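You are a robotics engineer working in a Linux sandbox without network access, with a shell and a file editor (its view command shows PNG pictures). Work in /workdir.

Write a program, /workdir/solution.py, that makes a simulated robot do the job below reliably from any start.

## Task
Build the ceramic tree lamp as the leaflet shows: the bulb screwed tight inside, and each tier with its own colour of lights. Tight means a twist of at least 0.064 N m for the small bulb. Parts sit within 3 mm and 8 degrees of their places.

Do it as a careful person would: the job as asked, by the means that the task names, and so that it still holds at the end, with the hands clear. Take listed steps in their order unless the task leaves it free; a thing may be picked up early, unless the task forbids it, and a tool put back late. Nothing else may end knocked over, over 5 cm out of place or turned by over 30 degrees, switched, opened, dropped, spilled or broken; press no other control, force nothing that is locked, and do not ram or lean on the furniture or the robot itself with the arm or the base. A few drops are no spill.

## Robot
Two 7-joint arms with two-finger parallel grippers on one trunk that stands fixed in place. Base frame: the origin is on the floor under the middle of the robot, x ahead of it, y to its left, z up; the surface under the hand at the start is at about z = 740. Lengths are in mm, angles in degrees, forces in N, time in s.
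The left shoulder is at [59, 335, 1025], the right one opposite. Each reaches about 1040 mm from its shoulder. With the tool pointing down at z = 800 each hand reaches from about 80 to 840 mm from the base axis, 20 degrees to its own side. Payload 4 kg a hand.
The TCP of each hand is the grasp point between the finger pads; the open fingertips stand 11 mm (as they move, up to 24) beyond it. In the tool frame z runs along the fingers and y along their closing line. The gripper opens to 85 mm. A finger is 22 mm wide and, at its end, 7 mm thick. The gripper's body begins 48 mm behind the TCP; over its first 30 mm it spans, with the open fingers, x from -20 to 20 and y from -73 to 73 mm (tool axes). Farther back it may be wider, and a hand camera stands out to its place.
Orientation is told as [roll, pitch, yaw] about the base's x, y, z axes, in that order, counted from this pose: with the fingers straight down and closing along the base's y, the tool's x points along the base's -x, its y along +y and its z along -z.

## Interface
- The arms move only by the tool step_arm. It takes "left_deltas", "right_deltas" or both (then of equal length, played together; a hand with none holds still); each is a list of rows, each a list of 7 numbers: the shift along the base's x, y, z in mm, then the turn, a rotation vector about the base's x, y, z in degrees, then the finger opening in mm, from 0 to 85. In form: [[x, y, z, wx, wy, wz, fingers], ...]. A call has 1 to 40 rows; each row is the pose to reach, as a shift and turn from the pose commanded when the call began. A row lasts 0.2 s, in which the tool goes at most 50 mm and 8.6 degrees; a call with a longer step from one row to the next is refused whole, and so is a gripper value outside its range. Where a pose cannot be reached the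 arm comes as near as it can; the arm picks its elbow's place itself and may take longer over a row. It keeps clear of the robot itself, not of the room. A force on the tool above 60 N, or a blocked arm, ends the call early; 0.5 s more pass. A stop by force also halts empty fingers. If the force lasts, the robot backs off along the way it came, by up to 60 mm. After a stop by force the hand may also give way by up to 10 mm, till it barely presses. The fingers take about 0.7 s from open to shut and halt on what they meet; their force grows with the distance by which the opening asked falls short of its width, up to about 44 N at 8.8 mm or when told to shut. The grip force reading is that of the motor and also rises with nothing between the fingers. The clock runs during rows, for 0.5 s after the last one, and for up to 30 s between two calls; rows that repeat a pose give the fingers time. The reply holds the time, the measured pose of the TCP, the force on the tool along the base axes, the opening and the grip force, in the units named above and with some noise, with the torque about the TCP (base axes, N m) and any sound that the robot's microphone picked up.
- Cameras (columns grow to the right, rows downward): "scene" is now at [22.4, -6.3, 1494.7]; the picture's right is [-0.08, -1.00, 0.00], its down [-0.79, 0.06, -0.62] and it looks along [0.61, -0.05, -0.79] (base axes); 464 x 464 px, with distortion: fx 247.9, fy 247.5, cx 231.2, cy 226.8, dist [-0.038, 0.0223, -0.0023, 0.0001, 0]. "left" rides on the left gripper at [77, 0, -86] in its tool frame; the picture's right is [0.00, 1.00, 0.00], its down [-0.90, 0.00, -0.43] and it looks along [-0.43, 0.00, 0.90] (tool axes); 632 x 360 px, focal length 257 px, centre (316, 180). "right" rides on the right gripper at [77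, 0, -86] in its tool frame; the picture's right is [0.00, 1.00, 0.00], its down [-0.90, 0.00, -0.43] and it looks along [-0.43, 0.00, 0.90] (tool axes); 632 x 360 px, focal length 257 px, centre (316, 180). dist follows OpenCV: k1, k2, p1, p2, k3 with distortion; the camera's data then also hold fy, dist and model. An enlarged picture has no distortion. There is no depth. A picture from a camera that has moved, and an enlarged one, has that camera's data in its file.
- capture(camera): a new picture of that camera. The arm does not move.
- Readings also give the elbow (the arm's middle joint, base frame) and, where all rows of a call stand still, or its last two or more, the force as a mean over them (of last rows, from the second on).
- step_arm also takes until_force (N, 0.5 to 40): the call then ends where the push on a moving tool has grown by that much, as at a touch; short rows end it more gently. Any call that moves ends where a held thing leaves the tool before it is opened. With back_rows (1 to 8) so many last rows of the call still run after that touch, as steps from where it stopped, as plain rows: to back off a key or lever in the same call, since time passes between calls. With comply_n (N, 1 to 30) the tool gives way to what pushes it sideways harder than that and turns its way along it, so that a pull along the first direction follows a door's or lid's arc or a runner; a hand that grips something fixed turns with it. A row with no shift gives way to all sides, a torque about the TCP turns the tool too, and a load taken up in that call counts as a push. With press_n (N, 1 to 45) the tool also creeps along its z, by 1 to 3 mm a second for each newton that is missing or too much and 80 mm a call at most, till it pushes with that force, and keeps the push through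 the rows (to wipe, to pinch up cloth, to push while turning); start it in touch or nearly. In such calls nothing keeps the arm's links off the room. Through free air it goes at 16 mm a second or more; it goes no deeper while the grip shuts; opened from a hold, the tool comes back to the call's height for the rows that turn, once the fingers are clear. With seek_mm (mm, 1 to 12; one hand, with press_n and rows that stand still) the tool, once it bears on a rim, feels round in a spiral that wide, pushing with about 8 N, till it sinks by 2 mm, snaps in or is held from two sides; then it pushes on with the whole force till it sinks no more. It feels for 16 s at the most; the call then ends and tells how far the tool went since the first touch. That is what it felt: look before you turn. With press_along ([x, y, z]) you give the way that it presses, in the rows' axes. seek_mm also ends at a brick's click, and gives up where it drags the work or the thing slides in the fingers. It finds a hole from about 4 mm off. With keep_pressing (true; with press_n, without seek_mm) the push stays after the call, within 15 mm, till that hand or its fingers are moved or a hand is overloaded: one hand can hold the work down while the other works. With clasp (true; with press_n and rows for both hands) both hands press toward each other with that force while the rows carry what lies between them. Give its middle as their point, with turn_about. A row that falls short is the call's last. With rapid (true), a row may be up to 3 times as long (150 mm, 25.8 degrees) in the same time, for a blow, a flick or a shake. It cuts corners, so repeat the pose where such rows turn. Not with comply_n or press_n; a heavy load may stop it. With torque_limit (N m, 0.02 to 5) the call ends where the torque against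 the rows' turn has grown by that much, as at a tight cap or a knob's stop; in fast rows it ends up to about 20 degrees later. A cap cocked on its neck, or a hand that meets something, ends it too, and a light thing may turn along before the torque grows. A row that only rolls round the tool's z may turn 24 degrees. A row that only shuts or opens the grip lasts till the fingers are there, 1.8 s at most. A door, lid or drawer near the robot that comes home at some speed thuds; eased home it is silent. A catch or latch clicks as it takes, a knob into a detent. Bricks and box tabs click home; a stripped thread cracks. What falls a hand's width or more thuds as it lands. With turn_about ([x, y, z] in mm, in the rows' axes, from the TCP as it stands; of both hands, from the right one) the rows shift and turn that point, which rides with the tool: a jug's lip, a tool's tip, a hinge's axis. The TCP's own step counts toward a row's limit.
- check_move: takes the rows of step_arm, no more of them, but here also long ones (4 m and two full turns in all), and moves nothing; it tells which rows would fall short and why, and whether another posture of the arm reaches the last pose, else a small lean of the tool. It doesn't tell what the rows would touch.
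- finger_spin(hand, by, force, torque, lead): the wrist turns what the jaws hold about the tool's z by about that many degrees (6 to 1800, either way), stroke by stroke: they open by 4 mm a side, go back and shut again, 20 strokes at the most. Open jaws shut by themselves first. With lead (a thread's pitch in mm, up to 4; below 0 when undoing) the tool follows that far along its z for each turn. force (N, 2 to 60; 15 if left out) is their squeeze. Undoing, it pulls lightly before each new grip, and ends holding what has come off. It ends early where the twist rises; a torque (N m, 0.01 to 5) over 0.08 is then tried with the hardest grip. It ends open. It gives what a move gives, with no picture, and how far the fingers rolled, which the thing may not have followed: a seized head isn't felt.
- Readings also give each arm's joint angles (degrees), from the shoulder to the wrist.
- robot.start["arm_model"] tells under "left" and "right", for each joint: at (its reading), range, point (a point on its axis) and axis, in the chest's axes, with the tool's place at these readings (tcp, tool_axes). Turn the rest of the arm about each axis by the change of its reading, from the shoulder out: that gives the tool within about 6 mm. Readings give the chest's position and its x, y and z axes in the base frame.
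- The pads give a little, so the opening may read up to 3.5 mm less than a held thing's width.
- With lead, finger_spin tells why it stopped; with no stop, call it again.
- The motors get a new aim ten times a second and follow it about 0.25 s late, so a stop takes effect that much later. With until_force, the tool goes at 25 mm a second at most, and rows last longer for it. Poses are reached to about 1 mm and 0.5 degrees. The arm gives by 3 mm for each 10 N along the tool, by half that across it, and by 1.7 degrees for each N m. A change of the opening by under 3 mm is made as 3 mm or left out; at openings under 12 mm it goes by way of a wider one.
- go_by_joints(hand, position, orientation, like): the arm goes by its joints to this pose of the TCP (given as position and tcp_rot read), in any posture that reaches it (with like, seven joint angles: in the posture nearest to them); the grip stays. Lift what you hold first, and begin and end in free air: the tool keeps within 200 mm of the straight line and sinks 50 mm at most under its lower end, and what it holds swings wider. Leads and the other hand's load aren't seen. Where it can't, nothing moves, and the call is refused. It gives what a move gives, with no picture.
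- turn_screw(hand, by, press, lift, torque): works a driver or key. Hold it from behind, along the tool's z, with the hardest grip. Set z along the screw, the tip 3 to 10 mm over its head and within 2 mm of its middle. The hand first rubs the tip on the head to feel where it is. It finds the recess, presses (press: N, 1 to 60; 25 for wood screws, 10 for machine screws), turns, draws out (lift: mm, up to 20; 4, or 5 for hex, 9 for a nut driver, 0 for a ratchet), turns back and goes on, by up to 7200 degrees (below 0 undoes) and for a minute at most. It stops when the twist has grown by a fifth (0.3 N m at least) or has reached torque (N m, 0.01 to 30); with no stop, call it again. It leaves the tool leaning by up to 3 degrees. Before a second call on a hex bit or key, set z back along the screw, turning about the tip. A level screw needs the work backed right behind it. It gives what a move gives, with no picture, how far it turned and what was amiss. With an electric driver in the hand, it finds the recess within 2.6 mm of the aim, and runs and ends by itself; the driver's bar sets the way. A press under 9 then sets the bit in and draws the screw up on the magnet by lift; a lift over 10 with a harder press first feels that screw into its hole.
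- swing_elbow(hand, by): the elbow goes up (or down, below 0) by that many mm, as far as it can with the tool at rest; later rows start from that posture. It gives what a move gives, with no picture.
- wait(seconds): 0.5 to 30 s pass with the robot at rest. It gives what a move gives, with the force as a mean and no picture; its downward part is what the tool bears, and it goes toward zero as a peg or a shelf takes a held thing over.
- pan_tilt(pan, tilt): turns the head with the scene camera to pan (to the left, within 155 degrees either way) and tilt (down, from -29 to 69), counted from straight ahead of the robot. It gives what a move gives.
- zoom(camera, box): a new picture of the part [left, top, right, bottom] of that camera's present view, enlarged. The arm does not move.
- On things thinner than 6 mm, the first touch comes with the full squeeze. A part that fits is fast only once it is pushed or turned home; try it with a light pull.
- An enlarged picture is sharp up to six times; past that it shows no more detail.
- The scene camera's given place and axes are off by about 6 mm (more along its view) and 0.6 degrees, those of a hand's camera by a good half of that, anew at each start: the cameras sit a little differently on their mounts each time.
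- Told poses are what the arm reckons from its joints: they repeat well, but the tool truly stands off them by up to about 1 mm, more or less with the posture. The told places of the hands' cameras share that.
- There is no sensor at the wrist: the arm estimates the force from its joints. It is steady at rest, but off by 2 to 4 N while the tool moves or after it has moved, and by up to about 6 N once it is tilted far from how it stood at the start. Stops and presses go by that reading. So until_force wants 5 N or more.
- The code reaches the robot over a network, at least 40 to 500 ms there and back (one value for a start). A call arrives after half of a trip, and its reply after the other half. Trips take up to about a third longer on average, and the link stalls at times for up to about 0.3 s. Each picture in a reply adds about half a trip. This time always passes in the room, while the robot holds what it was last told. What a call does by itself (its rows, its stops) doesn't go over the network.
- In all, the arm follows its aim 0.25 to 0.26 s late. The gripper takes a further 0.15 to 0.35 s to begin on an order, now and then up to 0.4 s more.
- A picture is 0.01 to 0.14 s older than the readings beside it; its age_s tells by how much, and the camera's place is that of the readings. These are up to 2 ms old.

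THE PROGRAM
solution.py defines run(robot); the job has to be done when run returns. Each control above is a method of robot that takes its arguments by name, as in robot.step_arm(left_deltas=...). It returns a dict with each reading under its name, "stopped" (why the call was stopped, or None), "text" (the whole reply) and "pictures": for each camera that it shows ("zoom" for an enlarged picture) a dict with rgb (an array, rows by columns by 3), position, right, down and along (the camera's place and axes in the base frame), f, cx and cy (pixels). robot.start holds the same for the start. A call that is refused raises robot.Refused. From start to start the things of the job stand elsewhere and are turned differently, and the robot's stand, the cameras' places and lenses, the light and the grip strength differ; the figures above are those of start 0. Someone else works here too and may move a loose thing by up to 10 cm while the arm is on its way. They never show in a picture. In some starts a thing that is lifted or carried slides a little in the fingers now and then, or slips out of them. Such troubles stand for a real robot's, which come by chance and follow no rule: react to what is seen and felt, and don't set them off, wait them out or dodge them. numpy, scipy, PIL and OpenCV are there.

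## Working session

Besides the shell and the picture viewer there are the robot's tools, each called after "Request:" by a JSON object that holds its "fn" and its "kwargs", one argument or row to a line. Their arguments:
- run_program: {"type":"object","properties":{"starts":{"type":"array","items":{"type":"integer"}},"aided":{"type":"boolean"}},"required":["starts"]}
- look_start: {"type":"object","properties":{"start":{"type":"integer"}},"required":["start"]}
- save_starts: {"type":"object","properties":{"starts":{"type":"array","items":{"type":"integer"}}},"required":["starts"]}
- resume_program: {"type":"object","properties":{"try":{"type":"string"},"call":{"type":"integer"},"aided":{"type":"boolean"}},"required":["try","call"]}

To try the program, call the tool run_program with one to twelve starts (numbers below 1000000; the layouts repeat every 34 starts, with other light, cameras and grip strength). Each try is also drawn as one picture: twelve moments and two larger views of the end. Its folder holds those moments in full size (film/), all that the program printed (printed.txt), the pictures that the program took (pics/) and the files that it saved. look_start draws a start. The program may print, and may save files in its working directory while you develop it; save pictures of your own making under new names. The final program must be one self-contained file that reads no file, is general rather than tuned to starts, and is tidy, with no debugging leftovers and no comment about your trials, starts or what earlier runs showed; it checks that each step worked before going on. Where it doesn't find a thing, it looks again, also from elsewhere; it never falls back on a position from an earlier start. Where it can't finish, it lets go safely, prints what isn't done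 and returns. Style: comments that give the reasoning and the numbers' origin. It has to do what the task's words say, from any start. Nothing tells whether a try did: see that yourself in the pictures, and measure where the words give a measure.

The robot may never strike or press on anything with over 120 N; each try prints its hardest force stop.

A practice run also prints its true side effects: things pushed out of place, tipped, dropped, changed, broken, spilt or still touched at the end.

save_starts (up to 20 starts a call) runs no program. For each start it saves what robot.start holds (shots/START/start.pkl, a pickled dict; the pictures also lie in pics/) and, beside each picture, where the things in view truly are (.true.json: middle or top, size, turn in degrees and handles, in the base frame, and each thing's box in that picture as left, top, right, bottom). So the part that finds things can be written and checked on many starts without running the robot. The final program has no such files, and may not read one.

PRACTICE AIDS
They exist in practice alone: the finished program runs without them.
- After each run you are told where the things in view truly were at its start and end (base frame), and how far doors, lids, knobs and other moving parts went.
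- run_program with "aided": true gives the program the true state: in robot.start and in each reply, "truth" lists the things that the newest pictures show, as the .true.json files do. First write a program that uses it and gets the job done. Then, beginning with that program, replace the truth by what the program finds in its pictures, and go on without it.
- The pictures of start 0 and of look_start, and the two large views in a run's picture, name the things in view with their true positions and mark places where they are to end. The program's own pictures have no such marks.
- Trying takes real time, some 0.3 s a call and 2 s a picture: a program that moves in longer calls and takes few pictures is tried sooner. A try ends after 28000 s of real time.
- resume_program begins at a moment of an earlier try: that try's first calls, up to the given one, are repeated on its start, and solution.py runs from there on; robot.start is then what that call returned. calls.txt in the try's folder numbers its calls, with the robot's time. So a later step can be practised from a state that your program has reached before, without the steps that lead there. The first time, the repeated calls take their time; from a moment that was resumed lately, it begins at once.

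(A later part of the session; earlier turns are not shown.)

```bash
cd /workdir; for s in 9 11; do echo "=== $s"; tail -60 runs/023_start$s/log.txt | cut -c1-220; done
```

```text
=== 9
  691 take blue light right 2.15 [30.0 -8.0] [338.6 -206.2 778.0] 12.40 16.00
  698   #98 wide
  698   #99 close (0.88 True) [-0.2 -0.2 0.0] 0.00
  703   #100 gripped 0.83 [-0.2 0.1 0.0] [0.0 0.0 0.0] 12.40
  705 put blue light [626.5 -142.6 878.3] [-44.8 -7.9]
  711   #101 hover 0.76 [0.2 0.0 0.4] [0.0 -0.5 0.0] 12.40
  711   #102 mouth [1.4 0.9 0.0]
  718   #103 deep None [0.1 0.8 1.5] [-0.2 -1.1 0.2]
  723   #104 placed 0.94 0.60 [0.5 -0.3 0.0] False
  723 take blue light left 2.56 [-15.0 0.0] [668.0 215.3 778.2] 12.40 16.00
  734   #105 wide
  734   #106 close (0.80 True) [0.3 -0.2 0.0] 0.00
  740   #107 gripped 0.73 [0.5 0.9 0.0] [0.0 0.0 0.0] 12.10
  742 put blue light [582.5 -85.6 878.3] [-45.2 -0.0]
  747   #108 hover 0.88 [-0.0 -0.7 0.5] [0.0 0.0 0.0] 12.10
  747   #109 mouth [0.9 1.1 0.0]
  754   #110 deep None [0.1 -0.1 1.3] [-0.4 -1.6 -0.2]
  759   #111 placed 0.89 0.63 [0.1 -0.2 0.0] False
  759 take tip left 1.44 [-54.5 8.0] [709.4 122.7 794.1] 24.00 16.00
  764   #112 wide
  764   #113 close (0.72 True) [-2.1 1.5 0.0] -0.06
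  769 left_position: [707.5, 123.6, 794.8] | left_tcp_rot: [0.1, 8.2, 125.2] | left_ft_force: [0.4, -0.2, -0.8] | left_mean force: [0.22, -0.31, -0.48] | left_wrist_torque: [-0.09, 0.17, 0.09] | left_grip_width: 18.0 | l
Trying again: the fingers did not close on the tip.
  772 TROUBLE ([703.9 129.3 839.8] 40.00)
  776   #114 over 2
  776 take tip left 2.20 [35.4 8.0] [706.7 120.2 794.1] 24.00 16.00
  782   #115 wide
  782   #116 close (0.72 True) [-0.2 -0.3 0.0] -0.19
  787 left_position: [706.5, 119.9, 794.5] | left_tcp_rot: [0.0, 8.0, -144.7] | left_ft_force: [0.1, -1.4, 0.9] | left_mean force: [0.1, -1.59, 0.76] | left_wrist_torque: [0.15, 0.03, 0.13] | left_grip_width: 18.0 | left
Trying again: the fingers did not close on the tip.
  790 TROUBLE ([701.9 116.3 838.9] 40.00)
  795   #117 over 2
  795 take tip right 2.70 [35.2 16.0] [704.2 118.3 793.5] 24.00 16.00
  805   #118 wide
  805   #119 close (0.92 True) [0.7 -0.9 0.0] 0.03
  810 right_position: [705.0, 117.5, 794.4] | right_tcp_rot: [-0.1, 16.1, -144.7] | right_ft_force: [-1.1, -1.0, 1.4] | right_mean force: [-0.46, -0.95, 0.87] | right_wrist_torque: [0.16, -0.07, -0.09] | right_grip_width
Trying again: the fingers did not close on the tip.
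  813 TROUBLE ([694.9 110.7 836.9] 40.00)
  820   #120 over 2
  820 take tip left 2.73 [-9.7 16.0] [704.0 121.6 793.5] 24.00 16.00
  827   #121 wide
  827   #122 close (0.72 True) [-0.4 1.1 0.0] 0.27
  832 left_position: [703.7, 122.7, 794.1] | left_tcp_rot: [-0.2, 16.2, 170.6] | left_ft_force: [0.9, -1.1, 0.5] | left_mean force: [0.78, -0.98, 0.72] | left_wrist_torque: [0.05, 0.0, 0.21] | left_grip_width: 18.0 | lef
Trying again: the fingers did not close on the tip.
  836 TROUBLE ([691.3 124.6 837.3] 40.00)
  840   #123 over 2
  840 take tip left 2.97 [-99.5 -16.0] [708.2 116.3 793.5] 24.00 16.00
  849   #124 wide
  849   #125 close (0.83 True) [0.3 -0.2 0.0] 1.12
  855 left_position: [709.2, 116.3, 794.4] | left_tcp_rot: [0.0, -15.8, 81.5] | left_ft_force: [0.7, -2.5, 0.9] | left_mean force: [0.14, -2.29, 0.36] | left_wrist_torque: [0.54, -0.08, 0.24] | left_grip_width: 18.0 | le
Trying again: the fingers did not close on the tip.
  858 TROUBLE ([707.4 103.1 837.7] 40.00)
  864   #126 over 2
  864 take tip left 2.97 [-98.3 16.0] [710.3 127.1 793.5] 24.00 16.00
  872   #127 wide
  872   #128 close (0.68 True) [0.6 0.2 0.0] -1.11
  878 left_position: [711.5, 127.6, 794.0] | left_tcp_rot: [-0.1, 16.3, 80.5] | left_ft_force: [-0.1, -0.3, 1.3] | left_mean force: [-0.13, 0.04, 1.16] | left_wrist_torque: [-0.04, 0.02, 0.23] | left_grip_width: 18.0 | l
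Given up: the fingers did not close on the tip.  Not done: ['tip', 'star']
  881 END real 496.00 cpu 57.61
  886   #129 end
=== 11
  766 take blue light left 1.57 [-45.0 0.0] [439.0 -9.8 780.2] 12.40 16.00
  772   #99 wide
  772   #100 close (0.82 True) [-0.1 -0.3 0.0] 0.00
  779   #101 gripped 0.76 [0.1 -0.4 0.0] [0.0 0.0 0.0] 12.10
  781 put blue light [504.1 263.7 878.3] [-14.8 0.0]
  786   #102 hover 0.78 [-0.0 0.1 -0.4] [0.0 0.0 0.0] 12.10
  786   #103 mouth [0.4 -0.8 0.0]
  795   #104 deep None [-0.6 -0.4 0.8] [-0.2 -0.8 2.9]
  800   #105 placed 0.93 0.69 [-0.3 -0.7 0.0] False
  800 take blue light left 2.71 [30.0 -8.0] [261.6 478.9 778.0] 12.40 16.00
  807   #106 wide
  807   #107 close (0.89 True) [-0.2 -0.0 0.0] 0.00
  814   #108 gripped 0.65 [-0.2 0.8 0.0] [0.0 0.0 0.0] 12.90
  816 put blue light [463.0 233.7 878.3] [-104.8 -8.1]
  825   #109 hover 0.69 [-0.0 -0.3 -0.4] [0.0 0.0 0.0] 12.90
  825   #110 mouth [-0.3 -2.3 0.0]
  834   #111 deep None [0.1 0.3 0.9] [-0.6 0.5 2.0]
  839   #112 placed 0.90 0.58 [-0.4 0.0 0.0] False
  839 take tip left 0.07 [56.1 0.0] [373.7 565.7 794.3] 24.00 16.00
  850   #113 wide
  850   #114 close (0.77 False) [0.2 -0.2 0.0] 0.00
  857 left_position: [373.1, 565.4, 794.7] | left_tcp_rot: [-0.1, -0.1, -123.7] | left_ft_force: [0.1, 0.1, 2.5] | left_mean force: [0.16, -0.1, 2.27] | left_wrist_torque: [0.19, -0.19, 0.11] | left_grip_width: 17.9 | le
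Trying again: the fingers did not close on the tip.
  860 TROUBLE ([373.6 565.4 839.1] 40.20)
  863   #115 over 2
  863 take tip left 0.78 [11.1 0.0] [373.8 565.5 794.3] 24.00 16.00
  872   #116 wide
  872   #117 close (0.76 True) [-1.3 -0.1 0.0] -0.12
  878 left_position: [372.3, 565.2, 794.3] | left_tcp_rot: [0.0, -0.1, -168.8] | left_ft_force: [-1.4, 0.5, 2.1] | left_mean force: [-1.45, 0.46, 2.15] | left_wrist_torque: [0.08, -0.35, 0.1] | left_grip_width: 17.9 | le
Trying again: the fingers did not close on the tip.
  882 TROUBLE ([372.1 565.3 839.5] 40.20)
  884   #118 over 2
  884 take tip left 0.92 [101.0 0.0] [372.6 565.4 794.3] 24.00 16.00
  892   #119 wide
  892   #120 close (0.77 False) [-0.7 1.3 0.0] 0.00
  899 left_position: [371.7, 566.7, 794.2] | left_tcp_rot: [-0.1, -0.1, -79.0] | left_ft_force: [-1.1, -0.1, 1.9] | left_mean force: [-0.96, 0.08, 1.96] | left_wrist_torque: [0.15, -0.18, -0.03] | left_grip_width: 17.9 |
Trying again: the fingers did not close on the tip.
  903 TROUBLE ([371.8 567.0 839.4] 40.20)
  905   #121 over 2
  905 take tip left 0.94 [-34.0 0.0] [371.9 566.7 794.3] 24.00 16.00
  915   #122 wide
  915   #123 close (0.76 True) [0.1 -1.4 0.0] 0.11
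  921 left_position: [371.9, 564.9, 794.4] | left_tcp_rot: [-0.1, -0.2, 146.1] | left_ft_force: [-1.5, -0.1, 1.3] | left_mean force: [-1.42, -0.07, 1.52] | left_wrist_torque: [0.22, -0.29, 0.22] | left_grip_width: 17.9 |
Trying again: the fingers did not close on the tip.
  924 TROUBLE ([371.7 565.2 839.0] 40.20)
  928   #124 over 2
  928 take tip left 1.07 [146.1 0.0] [372.0 565.3 794.3] 24.00 16.00
  937   #125 wide
  937   #126 close (0.78 True) [-0.7 -0.4 0.0] 0.42
  943 left_position: [370.3, 565.2, 794.6] | left_tcp_rot: [0.0, -0.2, -33.4] | left_ft_force: [-0.8, -0.4, 1.8] | left_mean force: [-0.88, -0.29, 1.62] | left_wrist_torque: [0.18, -0.36, 0.05] | left_grip_width: 17.9 | 
Trying again: the fingers did not close on the tip.
  947 TROUBLE ([371.1 564.6 840.0] 40.20)
  950   #127 over 2
  950 take tip left 1.08 [-78.5 0.0] [371.2 564.9 794.3] 24.00 16.00
  963   #128 wide
  963   #129 close (0.75 True) [0.1 -0.7 0.0] -0.64
  968 left_position: [370.5, 564.7, 794.1] | left_tcp_rot: [0.0, -0.2, 101.0] | left_ft_force: [-1.2, 1.0, 2.3] | left_mean force: [-1.26, 0.78, 2.3] | left_wrist_torque: [0.03, -0.26, 0.16] | left_grip_width: 17.9 | lef
Given up: the fingers did not close on the tip.  Not done: ['tip', 'star']
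  972 END real 539.39 cpu 55.95
  978   #130 end
```

```bash
cd /workdir/dev/src; cat a_head.py b_view.py
```

```text
"""Builds the ceramic tree lamp.  Lengths are in mm, angles in degrees, forces in N."""
import collections
import contextlib
import functools
import itertools
import math

import cv2
import numpy as np
from scipy.optimize import least_squares
from scipy.spatial import ConvexHull, KDTree
from scipy.spatial.distance import cdist
from scipy.spatial.transform import Rotation

TABLE = 740.0                       # height of the table top, from the task
UP = np.array([0.0, 0.0, 1.0])


class Trouble(Exception):
    """A step did not work out."""


class NoWay(Trouble):
    """No free way was found; nothing has moved."""


# ---------------------------------------------------------------- geometry

def about(axis, angle):
    """The matrix of a turn about one of the axes 'x', 'y', 'z'."""
    c, s = math.cos(math.radians(angle)), math.sin(math.radians(angle))
    return np.array({'x': [[1, 0, 0], [0, c, -s], [0, s, c]],
                     'y': [[c, 0, s], [0, 1, 0], [-s, 0, c]],
                     'z': [[c, -s, 0], [s, c, 0], [0, 0, 1]]}[axis])


def turned(vector):
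    return Rotation.from_rotvec(vector, degrees=True).as_matrix()


def wrap(angle, period=360.0):
    return (angle + period / 2) % period - period / 2


def bearing(v):
    return math.degrees(math.atan2(v[1], v[0]))


def heading(angle):
    return about('z', angle)[:, 0]


def norm(v):
    return float(np.linalg.norm(v))


def unit(v):
    return v / max(norm(v), 1e-9)


def angle_between(a, b):
    return math.degrees(math.acos(min(1.0, max(-1.0, float(unit(a) @ unit(b))))))


def circle(radius, z=0.0, count=24, x=0.0, y=0.0):
    a = np.linspace(0, 2 * np.pi, count, endpoint=False)
    return np.c_[x + radius * np.cos(a), y + radius * np.sin(a), np.full(count, float(z))]


class Frame:
    """A place p and axes R (as columns); frame(points) maps points out of the frame."""

    def __init__(self, p=(0, 0, 0), R=None):
        self.p = np.array(p, float)
        self.R = np.eye(3) if R is None else np.array(R, float)

    def __call__(self, points):
        return np.asarray(points, float) @ self.R.T + self.p

    def __mul__(self, other):
        return Frame(self(other.p), self.R @ other.R)

    def inverse(self):
        return Frame(-self.R.T @ self.p, self.R.T)

    def shifted(self, by):
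        return Frame(self.p + by, self.R)

    @property
    def yaw(self):
        return bearing(self.R[:, 0])

    @property
    def tilt(self):
        return angle_between(self.R[:, 2], UP)


def standing(p, yaw=0.0):
    return Frame(p, about('z', yaw))


def tool_pose(p, turn, lean=0.0):
    """A hand with level closing line.  Its camera is on the side `turn`, and the
    fingers point away from straight down by `lean` towards that side."""
    return Frame(p, about('z', turn) @ about('y', -lean) @ np.diag([1.0, -1.0, -1.0]))


def turn_and_lean(pose):
    turn = bearing(pose.R[:, 1]) + 90
    return wrap(turn), math.degrees(math.atan2(pose.R[:, 2] @ heading(turn), -pose.R[2, 2]))


# ---------------------------------------------------------------- pictures

UNKNOWN = 2                         # in a mask: neither the colour nor its absence can be seen here


def white_of(rgb):
    """A camera's colour cast, from the palest pixels that are not burnt out: the leaflet and the base."""
    pixels = rgb.reshape(-1, 3).astype(np.float32)
    pixels = pixels[pixels.max(1) < 253]
    white = pixels[pixels.min(1) >= np.percentile(pixels.min(1), 98.5)].mean(0)
    return white / white[1]


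class View:
    """A picture without distortion and the camera that took it, which truly sits at `fix` in its told frame."""

    def __init__(self, picture, fix=Frame(), white=1.0):
        self.rgb, self.white = np.asarray(picture['rgb']), white
        self.size = np.array(self.rgb.shape[1::-1])
        self.told = Frame(picture['position'], np.array([picture[k] for k in ('right', 'down', 'along')]).T)
        self.camera = self.told * fix
        self.f = float(picture['f'])
        self.middle = np.array([picture['cx'], picture['cy']]) - 0.5        # pixel 0 spans 0 to 1
        self.hidden = np.zeros(self.rgb.shape[:2], np.uint8)                # what the hand covers

    def project(self, points):
        seen = (np.asarray(points, float) - self.camera.p) @ self.camera.R
        return self.f * seen[..., :2] / np.maximum(seen[..., 2:], 1) + self.middle

    def rays(self, uv):
        uv = (np.asarray(uv, float) - self.middle) / self.f
        return np.concatenate([uv, np.ones_like(uv[..., :1])], -1) @ self.camera.R.T

    def at_height(self, uv, z):
        rays = self.rays(uv)
        return self.camera.p + rays * (z - self.camera.p[2]) / np.minimum(rays[..., 2:], -1e-3)

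    def scale(self, point):
        """Pixels to the mm at that point."""
        return self.f / max(1.0, (point - self.camera.p) @ self.camera.R[:, 2])

    def shows(self, points):
        uv = self.project(points)
        inside = np.all((uv > 0) & (uv < self.size - 1), axis=-1)
        u, v = np.moveaxis(np.clip(uv, 0, self.size - 1).astype(int), -1, 0)
        return inside & (self.hidden[v, u] == 0)

    def sample(self, image, points):
        """The image's values at a two-dimensional array of points."""
        return cv2.remap(image, self.project(points).astype(np.float32), None, cv2.INTER_LINEAR)

    def tint(self, points):
        """The middling colour at a two-dimensional array of points, with green as 1."""
        colour = np.median(self.sample(self.rgb, points)[self.shows(points)], axis=0)
        return colour / colour[1]

    def paint(self, image, pieces, value, wider=0):
        """Paints the outlines of convex pieces into an image of the picture's size."""
        for piece in pieces:
            ahead = (piece - self.camera.p) @ self.camera.R[:, 2] - 25      # what is nearer than 25 is cut off
            if ahead.max() <= 0:
                continue
            cuts = [(piece[i] * ahead[j] - piece[j] * ahead[i]) / (ahead[j] - ahead[i])
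                    for i in np.flatnonzero(ahead <= 0) for j in np.flatnonzero(ahead > 0)]
            outline = cv2.convexHull(self.project(np.vstack([piece[ahead > 0], *cuts])).astype(np.int32))
            cv2.fillConvexPoly(image, outline, value)
            if wider:
                cv2.polylines(image, [outline], True, value, 2 * int(wider) + 1)

    def channels(self):
        return np.moveaxis(cv2.GaussianBlur(self.rgb.astype(np.float32), (0, 0), 0.8) / self.white, 2, 0) + 2

    def pale(self):
        """Bright for white and for wood, dark for holes and strong colours."""
        return np.ascontiguousarray(np.minimum(self.channels[0], self.channels[1]))

    def slopes(self):
        """The relative change of each colour from pixel to pixel, along u and along v."""
        levels = cv2.GaussianBlur(np.log(self.rgb.astype(np.float32) + 20), (0, 0), 1.3)
        return np.gradient(levels, axis=1), np.gradient(levels, axis=0)

    def mask(self, colour):
        """Where the picture has this colour.  The bounds are ratios, which shade hardly changes,
        and lie midway between the parts' colours and those of the table and the tray."""
        r, g, b = self.channels
        bright = np.percentile(r[::4, ::4], 85)
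        found = {'red': lambda: (r > 2.1 * g) & (r > 2.3 * b) & (r > 0.2 * bright),
                 'blue': lambda: (b > 1.4 * g) & (b > 1.5 * r) & (b > 0.12 * bright),
                 'yellow': lambda: (g > 0.5 * r) & (g < r) & (((r + g) / 2 - 2 * b > 0.28 * bright)
                                                              | (g < 0.74 * r) & (b < 0.39 * r) & (r > 0.8 * bright)),
                 'green': lambda: (g > 1.2 * r) & (g > 1.15 * b) & (g > 0.07 * bright),
                 'white': lambda: (b > 0.78 * r) & (abs(g - r) < 0.16 * g) & (g > 0.6 * bright)}[colour]()
        return np.where(self.hidden, UNKNOWN, found).astype(np.uint8)


def plane_grid(frame, half, step):
    """Points on a square in the frame's xy plane: rows along y, columns along x."""
    line = np.arange(-round(half / step), round(half / step) + 1) * step
    x, y = np.meshgrid(line, line)
    return frame(np.stack([x, y, 0 * x], -1))


def hole_map(view, grid, step, radius):
    """How much each point of the grid looks like a dark hole with a pale rim all round, 0 to 1."""
    flat = view.sample(view.pale, grid)
    reach = math.ceil(1.9 * radius / step)
    y, x = np.mgrid[-reach:reach + 1, -reach:reach + 1] * step
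    rim = (np.hypot(x, y) > 1.3 * radius) & (np.hypot(x, y) < 1.9 * radius)

    def mean(region):
        return cv2.filter2D(flat, -1, region.astype(np.float32) / region.sum())

    rims = np.min([mean(rim & (side >= 0)) for side in (x, -x, y, -y)], axis=0)
    return np.maximum(rims - mean(np.hypot(x, y) < 0.85 * radius), 0) / (rims + 25) * view.shows(grid)


def fit_ring(view, frame, radius, dark_inside=True):
    """The middle of a round edge near the frame's origin and in its xy plane, or None."""
    span = min(0.4 * radius, 6)
    ways, radii = circle(1, count=48), radius + np.linspace(-span, span, 41)
    middle = np.zeros(3)
    for _ in range(3):
        spokes = frame(middle + ways[:, None] * radii[:, None])
        rise = np.gradient(cv2.GaussianBlur(view.sample(view.pale, spokes), (7, 1), 0), axis=1)
        rise *= 1 if dark_inside else -1
        edge = radii[rise.argmax(1)]
        usable = (rise.max(1) > 0.25 * np.percentile(rise.max(1), 75)) & view.shows(spokes).all(1)
        terms, slop = np.c_[ways[:, :2], np.ones(48)], 0.1 * span + 0.3 / view.scale(frame.p)
        weight = usable * 1.0
        for width in (6, 4, 2, 1, 1):
            x, y, size = np.linalg.lstsq(terms * weight[:, None], edge * weight, rcond=None)[0]
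            miss = np.abs(terms @ (x, y, size) - edge)
            weight = usable / (1 + (miss / (width * slop)) ** 2)
        middle = middle + (x, y, 0)
    if np.mean(usable & (miss < 1.5 * slop)) < 0.6 or abs(size - radius) > 0.55 * span:
        return None
    return frame(middle)


def find_hole(view, frame, radius, within):
    """The middle of a dark round hole up to `within` from the frame's origin, or None."""
    step = radius / 5
    grid = plane_grid(frame, within + 2 * radius, step)
    score = hole_map(view, grid, step, radius) * (np.linalg.norm(grid - frame.p, axis=-1) <= within)
    if score.max() < 0.25:
        return None
    return fit_ring(view, Frame(grid.reshape(-1, 3)[score.argmax()], frame.R), radius)


def fit_outline(view, mask, pieces, pose_of, spread):
    """Fits the outline of convex pieces to a mask.  pose_of(x) is their pose for the unknowns
    x, which are expected within `spread` of 0.  Returns the pose and the overlap, 0 to 1."""
    first = pose_of(np.zeros(len(spread)))
    corners = view.project(first(np.vstack(pieces)))
    span = np.ptp(corners, axis=0).max()
    low = np.maximum(corners.min(0) - 0.3 * span, 0).astype(int)
    high = np.minimum(corners.max(0) + 0.3 * span, view.size).astype(int)
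    if (high - low).min() < 4:
        return first, 0.0
    cell = max(1.0, span / 48)                      # 48 cells along the thing are plenty
    size = np.maximum(2, (high - low) / cell).astype(int)
    seen, hidden = (cv2.resize((mask[low[1]:high[1], low[0]:high[0]] == value).astype(np.float32), tuple(size),
                               interpolation=cv2.INTER_AREA) for value in (1, UNKNOWN))
    cells = (np.argwhere(hidden < 0.2)[:, ::-1] + 0.5) * (high - low) / size + low - 0.5

    def depth(pose):
        """How far each cell lies outside the outline, in cells."""
        nearest = np.full(len(cells), np.inf)
        for piece in pieces:
            uv = view.project(pose(piece))
            hull = uv[cv2.convexHull(uv.astype(np.float32), returnPoints=False)[:, 0]]
            sides = np.roll(hull, -1, 0) - hull
            normals = sides[:, ::-1] * (1, -1) / np.maximum(np.hypot(*sides.T), 1e-9)[:, None]
            nearest = np.minimum(nearest, (cells @ normals.T - (hull * normals).sum(1)).max(1))
        return nearest / cell

    if len(cells) < 20:
        return first, 0.0
    x = np.zeros(len(spread))
    for blur in (3.0, 0.8):
        soft = cv2.GaussianBlur(seen, (0, 0), blur) / (cv2.GaussianBlur(1 - hidden, (0, 0), blur) + 1e-3)
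        soft = soft[hidden < 0.2]
        x = least_squares(lambda x: np.r_[0.5 - 0.5 * np.tanh(0.85 * depth(pose_of(x)) / blur) - soft, x / spread],
                          x, x_scale=spread, max_nfev=12, ftol=1e-3).x
    inside, seen = depth(pose_of(x)) < 0, seen[hidden < 0.2]
    return pose_of(x), float(seen[inside].sum() / max(inside.sum() + seen[~inside].sum(), 12))


def contour(view, pieces, spacing):
    """Points along the joint outline of convex pieces, with its normals in the picture."""
    hulls = [piece[cv2.convexHull(view.project(piece).astype(np.float32), returnPoints=False)[:, 0]] for piece in pieces]
    outlines = [view.project(hull).astype(np.float32) for hull in hulls]
    points, normals = [], []
    for hull, outline in zip(hulls, outlines):
        ring = np.vstack([hull, hull[:1]])
        length = np.r_[0, np.cumsum(np.linalg.norm(np.diff(view.project(ring), axis=0), axis=1))]
        steps = np.arange(0, length[-1], spacing * view.scale(hull[0]))
        here, ahead = (np.array([np.interp(steps + k, length, axis) for axis in ring.T]).T for k in (0, 1))
        for point, uv, onward in zip(here, view.project(here), view.project(ahead)):
            if all(cv2.pointPolygonTest(other, tuple(uv), True) < -1 for other in outlines if other is not outline):
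                points.append(point)
                normals.append(unit(onward - uv)[::-1] * (1, -1))
    return np.array(points), np.array(normals)


def edge_strength(view, points, normals):
    """How well each row of points lies on edges with these normals, 0 to 1; hidden points count as 0.3."""
    along_u, along_v = (view.sample(slope, points) for slope in view.slopes)
    across = np.linalg.norm(along_u * normals[:, :1] + along_v * normals[:, 1:], axis=-1)
    along = np.linalg.norm(along_v * normals[:, :1] - along_u * normals[:, 1:], axis=-1)
    strength = np.maximum(across - along, 0)
    return np.where(view.shows(points), strength / (strength + 0.06), 0.3).mean(-1)


def find_pattern(view, frame, half, radius, pattern, merit):
    """Looks for a pattern of dark holes up to `half` from the frame, in its xy plane.  Of the
    poses that fit, the one with the most holes plus merit(pose) wins.  Returns it, fitted to the
    holes' exact middles, and those by their number in the pattern; or None and no holes."""
    step = radius / 4
    grid = plane_grid(frame, half, step)
    score = hole_map(view, grid, step, radius)
    spots = grid[(score > 0.3) & (score == cv2.dilate(score, np.ones((13, 13), np.uint8)))]
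    apart = cdist(pattern, pattern)
    pitch = apart[apart > 0].min()
    best, pose = 0, None
    for i, j in np.argwhere(abs(cdist(spots, spots) - pitch) < 1 + 0.04 * pitch):
        for k, m in np.argwhere(abs(apart - pitch) < 0.1) if i < j else ():
            R = about('z', bearing(spots[j] - spots[i]) - bearing(pattern[m] - pattern[k]))
            trial = Frame((spots[i] + spots[j] - R @ (pattern[k] + pattern[m])) / 2, R)
            value = np.exp(-(cdist(trial(pattern), spots).min(1) / 5) ** 2).sum()
            if value + 3 > best and (value := value + merit(trial)) > best:
                best, pose = value, trial
    if pose is None:
        return None, {}
    holes = {k: find_hole(view, standing(p), radius, 5) for k, p in enumerate(pose(pattern))}
    holes = {k: p for k, p in holes.items() if p is not None}
    if len(holes) < 2:
        return None, {}
    model, seen = pattern[list(holes)], np.array(list(holes.values()))
    a, b = (points[:, :2] @ (1, 1j) for points in (model - model.mean(0), seen - seen.mean(0)))
    R = about('z', np.angle(np.vdot(a, b), deg=True))
    return Frame(seen.mean(0) - R @ model.mean(0), R), holes


def blobs(mask, least):
    """The connected parts of a mask with at least that many pixels, as (u, v) lists, largest first."""
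    count, labels, stats, _ = cv2.connectedComponentsWithStats(mask)
    large = sorted((i for i in range(1, count) if stats[i, 4] >= least), key=lambda i: -stats[i, 4])
    return [np.argwhere(labels == i)[:, ::-1] for i in large]


def filled(mask):
    """The mask without its holes."""
    outlines, _ = cv2.findContours(mask, cv2.RETR_EXTERNAL, cv2.CHAIN_APPROX_SIMPLE)
    return cv2.drawContours(np.zeros_like(mask), outlines, -1, 1, cv2.FILLED)
```

```bash
cd /workdir/dev/src; cat c_arm.py d_parts.py
```

```text
# ---------------------------------------------------------------- the arms

UPPER_ARM, FOREARM, HAND_LENGTH = 420.8, 314.4, 309.3       # from robot.start["arm_model"]
# The hand camera in the tool frame, as the task gives it (columns: right, down, along).
CAMERA = Frame([77, 0, -86], np.array([[0, 1, 0], [-0.9028, 0, -0.43], [-0.43, 0, 0.9028]]).T)
PICTURE = (632, 360)
STANDOFF = 45.0                     # the hand looks at a part from this far back along its fingers


def fingertips(opening):
    """How far the fingertips stand beyond the TCP: 11 when open, 24 when shut (57 mm links)."""
    return math.sqrt(57.2 ** 2 - (opening / 2 - 5.4) ** 2) - 32.5


@functools.cache
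def hand_boxes(opening):
    """The hand as boxes in the tool frame, (low corner, high corner) each: from the task's figures and
    from pictures by the other hand.  The first six are the fingers' ends; the pads have round corners."""
    w, tip = opening / 2, fingertips(opening)
    finger = [(-11, 11, w, w + 7.5, tip - 37.5, tip - 2.5), (-8, 8, w, w + 7.5, tip - 6, tip),
              (-7.5, 7.5, w, w + 14, tip - 45, tip - 6), (-20, 20, w, w + 36, -48, tip - 39)]
    boxes = [box for x0, x1, y0, y1, z0, z1 in finger for box in ((x0, x1, y0, y1, z0, z1), (x0, x1, -y1, -y0, z0, z1))]
    boxes += [(-20, 20, -min(73, w + 42), min(73, w + 42), -100, -48),      # body
              (-46, 46, -46, 46, -355, -85),                                # wrist
              (65, 97, -15, 15, -116, -76), (30, 70, -15, 15, -130, -95),   # camera and its bracket
              (35, 85, -47, 47, -200, -126), (-52, -30, -25, 25, -127, -83)]
    return np.array(boxes, float).reshape(-1, 3, 2).transpose(0, 2, 1)


def box_corners(boxes):
    return np.array([block(*box.T.ravel()) for box in boxes])


class Link:
    """The robot, with its newest readings."""

    def __init__(self, robot):
        self.robot = robot
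        self.readings = dict(robot.start)

    def call(self, control, **arguments):
        reply = getattr(self.robot, control)(**arguments)
        self.readings.update(reply)
        return reply


class Arm:
    def __init__(self, link, side):
        self.link, self.side = link, side
        self.sign = 1 if side == 'left' else -1
        self.shoulder = np.array([59.0, 335.0 * self.sign, 1025.0])
        self.aim = self.pose                # rows count from the commanded pose
        self.grip = 85.0
        self.focal = link.robot.start['pictures'][side]['f']
        self.fix = Frame()                  # true camera in the told one; see calibrate()
        self.white = None                   # the camera's colour cast, known once it is calibrated
        self.load = None                    # the thing in the fingers, with its pose in the tool frame

    def read(self, name):
        return np.array(self.link.readings[f'{self.side}_{name}'], float)

    @property
    def pose(self):
        turn = Rotation.from_euler('xyz', self.read('tcp_rot'), degrees=True).as_matrix()
        return Frame(self.read('position'), turn @ np.diag([-1.0, 1.0, -1.0]))

    @property
    def opening(self):
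        return float(self.read('grip_width'))

    @property
    def held(self):
        return Thing(self.load.kind, self.pose * self.load.pose)

    def outward(self, p):
        return bearing(np.asarray(p)[:2] - self.shoulder[:2])

    def elbow_for(self, wrist):
        """The elbow's highest place for this place of the wrist."""
        far, way = norm(wrist - self.shoulder), unit(wrist - self.shoulder)
        along = (UPPER_ARM ** 2 - FOREARM ** 2 + far ** 2) / (2 * far)
        height = math.sqrt(max(UPPER_ARM ** 2 - along ** 2, 1.0))
        return self.shoulder + along * way + height * unit(UP - way[2] * way)

    def slack(self, pose):
        """How far the pose is, elbow up, from the nearest limit of the arm, in degrees or
        their like; below 0 it is not to be used.  The bounds keep 10 to 20 degrees off the
        joints' ends and off the straight wrist, where the last joints would spin."""
        wrist = pose.p - HAND_LENGTH * pose.R[:, 2]
        far = norm(wrist - self.shoulder)
        stretch = min(728 - far, (far - 275) / 2, (norm((wrist - self.shoulder)[:2]) - 150) / 2)
        if stretch < 0:
            return stretch
        forearm = unit(wrist - self.elbow_for(wrist))
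        elbow_axis = heading(self.outward(wrist) + 90)
        wrist_axis = unit(np.cross(forearm, pose.R[:, 2]))
        bend = angle_between(forearm, pose.R[:, 2])
        return min(stretch, 107 - bend, bend - 12, (105 - angle_between(elbow_axis, wrist_axis)) / 2,
                   155 - angle_between(wrist_axis, -pose.R[:, 1]))

    def between(self, a, b, fineness=1):
        """Poses from a to b, a row (or a part of one) apart.  The camera never swings through the side that
        faces the shoulder, where the last joint has its ends."""
        ends = []
        for pose in (a, b):
            turn, lean = turn_and_lean(pose)
            out = self.outward(pose.p - HAND_LENGTH * pose.R[:, 2])
            ends.append(np.r_[pose.p, out + wrap(turn - out), lean])
        step = ends[1] - ends[0]
        count = max(1, math.ceil(fineness * max(norm(step[:3]) / 36, norm(step[3:]) / 7)))
        rows = [ends[0] + step * i / count for i in range(1, count)]
        return [tool_pose(r[:3], r[3], r[4]) for r in rows] + [b]

    def rows(self, poses):
        return [[*map(float, pose.p - self.aim.p),
                 *map(float, Rotation.from_matrix(pose.R @ self.aim.R.T).as_rotvec(degrees=True)),
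                 float(self.grip)] for pose in poses]

    def step(self, poses, **options):
        """One call of step_arm.  Returns why it was stopped, or None."""
        reply = self.link.call('step_arm', **{self.side + '_deltas': self.rows(poses)}, **options)
        pose = self.pose
        on_aim = norm(pose.p - poses[-1].p) < 2.5 or 'out of reach' not in reply['text']
        self.aim = poses[-1] if on_aim and not reply['stopped'] and 'press_n' not in options else pose
        return reply['stopped'] or (None if on_aim else 'out of reach')

    def follow(self, poses):
        """Runs through the poses in free air, in calls that turn by less than 140 degrees."""
        for first in range(0, len(poses), 18):
            stopped = self.step(poses[first:first + 18])
            if stopped:
                raise Trouble(f'the {self.side} arm stopped: {stopped}')

    def go(self, pose):
        self.follow(self.between(self.aim, pose))

    def line(self, pose, row):
        """Poses on the straight way to a near pose, `row` mm apart."""
        turn = Rotation.from_matrix(pose.R @ self.aim.R.T).as_rotvec(degrees=True)
        count = min(40, max(1, math.ceil(max(norm(pose.p - self.aim.p) / row, norm(turn) / 5))))
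        return [Frame(self.aim.p + (pose.p - self.aim.p) * i / count, turned(turn * i / count) @ self.aim.R)
                for i in range(1, count + 1)]

    def fingers(self, opening):
        self.grip = opening
        self.step([self.aim])

    def back_off(self):
        self.follow(self.line(self.aim.shifted(-STANDOFF * self.aim.R[:, 2]), 8))

    def rest(self, seconds=0.5):
        self.link.call('wait', seconds=seconds)

    def raise_elbow(self):
        """The arm lets its elbow drift; a low one would sweep the table."""
        pose = self.pose
        sunk = self.elbow_for(pose.p - HAND_LENGTH * pose.R[:, 2])[2] - self.read('elbow')[2]
        if sunk > 60:
            self.link.call('swing_elbow', hand=self.side, by=float(sunk - 15))

    def unwind(self):
        """Turns the last joint to the middle of its range, rising clear of the table."""
        model = self.link.robot.start['arm_model'][self.side]
        turn = -model['at'][6] * np.sign(model['axis'][6][2])
        start, count = self.aim, 24
        rise = max(0.0, TABLE + 340 - start.p[2])
        self.follow([Frame(start.p + UP * rise * min(1, i / 4), about('z', turn * i / count) @ start.R)
                     for i in range(1, count + 1)])

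    def camera(self, pose=None):
        return (pose or self.pose) * CAMERA * self.fix

    def pose_to_see(self, target, distance, turn, lean):
        """The pose that has the target 15 degrees above the picture's middle, clear of the fingers."""
        R = tool_pose((0, 0, 0), turn, lean).R
        return Frame(target - R @ CAMERA(distance * unit(np.array([0, -0.27, 1.0]))), R)

    def look(self, points=None):
        """A picture, enlarged to these points as far as it stays sharp; without points, the whole view."""
        box = [0, 0, *PICTURE]
        if points is not None:
            seen = self.camera().inverse()(points)
            uv = self.focal * seen[:, :2] / np.maximum(seen[:, 2:], 1) + np.array(PICTURE) / 2
            low, high = np.clip(uv.min(0), 0, PICTURE), np.clip(uv.max(0), 0, PICTURE)
            half = np.array(PICTURE) / 2 * min(1.0, max(1 / 6, *((high - low) / PICTURE)))
            middle = np.clip((low + high) / 2, half, PICTURE - half)
            box = [int(round(v)) for v in (*(middle - half), *(middle + half))]
        picture = self.link.call('zoom', camera=self.side, box=box)['pictures']['zoom']
        view = View(picture, self.fix, 1.0 if self.white is None else self.white)
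        fingers = box_corners(hand_boxes(round(self.opening))[:8])
        view.paint(view.hidden, self.pose(fingers), 1, wider=0.012 * view.f)
        return view


# ---------------------------------------------------------------- the parts
# All sizes were measured on the parts, in pictures of the hand cameras.  A part's frame has its
# origin at the middle of its foot and z along its axis.

def lathe(*profile, x=0.0, y=0.0):
    """A round, convex piece from (height, radius) pairs."""
    return np.vstack([circle(radius, z, 20, x, y) for z, radius in profile])


def block(x0, x1, y0, y1, z0, z1):
    return np.array(list(itertools.product((x0, x1), (y0, y1), (z0, z1))), float)


def skin_of(pieces, spacing):
    """Points on the faces of convex pieces, about `spacing` apart."""
    points = []
    for piece in pieces:
        for corners in piece[ConvexHull(piece).simplices]:
            count = math.ceil(cdist(corners, corners).max() / spacing * 1.5)
            shares = np.array([(i, j, count - i - j) for i in range(count + 1) for j in range(count + 1 - i)])
            points.append(shares @ corners / count)
    points = np.vstack([*pieces, *points])
    return points[np.unique(np.round(points / spacing), axis=0, return_index=True)[1]]


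class Shape:
    """A part's colour and convex pieces.  It is held where it is `width` wide, at the height `grip`
    on its axis, with the fingertips one of `depths` beyond that point, from any of so many `sides`.
    `fallen` is how it is turned when it lies on its side; `holes` of the radius `bore` show from above."""

    fallen = holes = None

    def __init__(self, colour, pieces, **measures):
        self.colour, self.pieces = colour, pieces
        corners = np.vstack(pieces)
        self.height, self.radius = corners[:, 2].max(), np.hypot(*corners[:, :2].T).max()
        self.skin = skin_of(pieces, 3.5 if self.radius < 50 else 5)
        self.__dict__.update(measures)


def tier(skirt, waist, shoulder, collar, sockets, socket_yaw):
    """A tier from its outline's (height, radius) pairs.  The next part rests on the shoulder, round
    the square collar, which is 12 high.  The sockets' tops are at the (height, radius) given."""
    half, (rim, out) = collar / 2, sockets
    sockets = np.array([out * heading(socket_yaw + 90 * i) + rim * UP for i in range(4)])
    pieces = [lathe((0, skirt), (5, skirt), waist), lathe(waist, shoulder),
              block(-half, half, -half, half, shoulder[0], shoulder[0] + 12)]
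    pieces += [lathe((5, 7.5), (rim, 7.5), x=x, y=y) for x, y, _ in sockets]
    return Shape('green', pieces, shoulder=shoulder[0], sockets=sockets, holes=sockets - CHAMFER * UP, bore=HOLE,
                 width=collar, grip=shoulder[0] + 9, depths=(7, 5, 3), sides=4)


def star_point(angle):
    """One of the star's five points, 12 thick; the star's middle is 33 above its foot."""
    flat = [(0, 0)] + [(r * math.sin(math.radians(angle + a)), r * math.cos(math.radians(angle + a)))
                       for r, a in ((10.5, -36), (22, 0), (10.5, 36))]
    return np.array([(x, y, 33 + z) for x, z in flat for y in (-5.8, 5.8)])


STEM = 11.0                         # length of the stems of the lights and of the star
HOLE = 2.8                          # radius of the holes for them
CHAMFER = 1.2                       # in a tier, such a hole's dark part begins this far below the rim
LIGHTS = ('red', 'yellow', 'blue')
TIERS = ('large', 'medium', 'small')
SHAPES = {
    'base': Shape('white', [lathe((0, 61), (20, 60.5), (34, 46)), block(-23, 23, -23, 23, 34, 46)], shoulder=34.0),
    'large': tier(76, (20, 52), (48, 34), 40, (20, 70), 0),
    'medium': tier(61, (20, 40), (46, 27), 31, (20.3, 52), 45),
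    'small': tier(43, (19, 25), (44, 18), 20, (21.3, 36), 0),
    'tip': Shape('green', [lathe((0, 26.5), (3, 26.5), (26, 13)), lathe((26, 13), (42, 8.5))],
                 holes=np.array([42 * UP]), bore=4.0, width=24.0, grip=34, depths=(4,), sides=8),
    'star': Shape('yellow', [lathe((0, 2.3), (1, 2.5), (STEM, 2.5)), lathe((STEM, 5.7), (24, 5.7))]
                  + [star_point(72 * i) for i in range(5)], width=12.0, grip=34, depths=(8, 4), sides=2,
                  fallen=about('x', 90)),
    'bulb': Shape('white', [lathe((0, 3.3), (3, 6.3), (16.7, 6.3)),
                            lathe((16.7, 6.8), (24, 10.9), (45.5, 10.9), (56.4, 6.2), (59, 0.5))],
                  width=21.6, grip=35, depths=(8, 6, 4, 2), sides=24, fallen=about('y', -90)),
    **{colour: Shape(colour, [lathe((0, 2.3), (1, 2.5), (STEM, 2.5)),
                              lathe((10.5, 6.2), (20, 6.6), (24, 5.8), (29, 4.3), (33, 2.6), (37, 0.6))],
                     width=12.4, grip=19, depths=(5.5, 3.5, 2), sides=24, fallen=about('y', -90))
       for colour in LIGHTS},
    # The wooden tray has its origin in its top face, amid the twelve holes, and x towards the star.
    'tray': Shape(None, [block(-185, 185, -44, 44, -18, 0)]),
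}
TRAY_TOP = TABLE + 18
TRAY_HOLES = np.array([(43.0 * (i - 2.5), y, 0) for i in range(6) for y in (-21.5, 21.5)])
TRAY_BULB_HOLE = np.array([-158.0, 0, 0])
TRAY_STAR_HOLE = np.array([158.0, 0, 0])
STOCK = {kind: 4 if kind in LIGHTS else 1 for kind in SHAPES if kind != 'tray'}


class Thing:
    def __init__(self, kind, pose):
        self.kind, self.shape, self.pose = kind, SHAPES[kind], pose

    def __str__(self):
        return self.kind + (' light' if self.kind in LIGHTS else ' tier' if self.kind in TIERS else '')

    @property
    def middle(self):
        return self.pose(UP * self.shape.height / 2)

    @property
    def pieces(self):
        return [self.pose(piece) for piece in self.shape.pieces]

    @property
    def skin(self):
        return self.pose(self.shape.skin)

    @property
    def surroundings(self):
        """Points that frame the thing with some room to spare."""
        return np.vstack([self.skin + offset for offset in 8 * np.vstack([np.eye(3), -np.eye(3)])])
```

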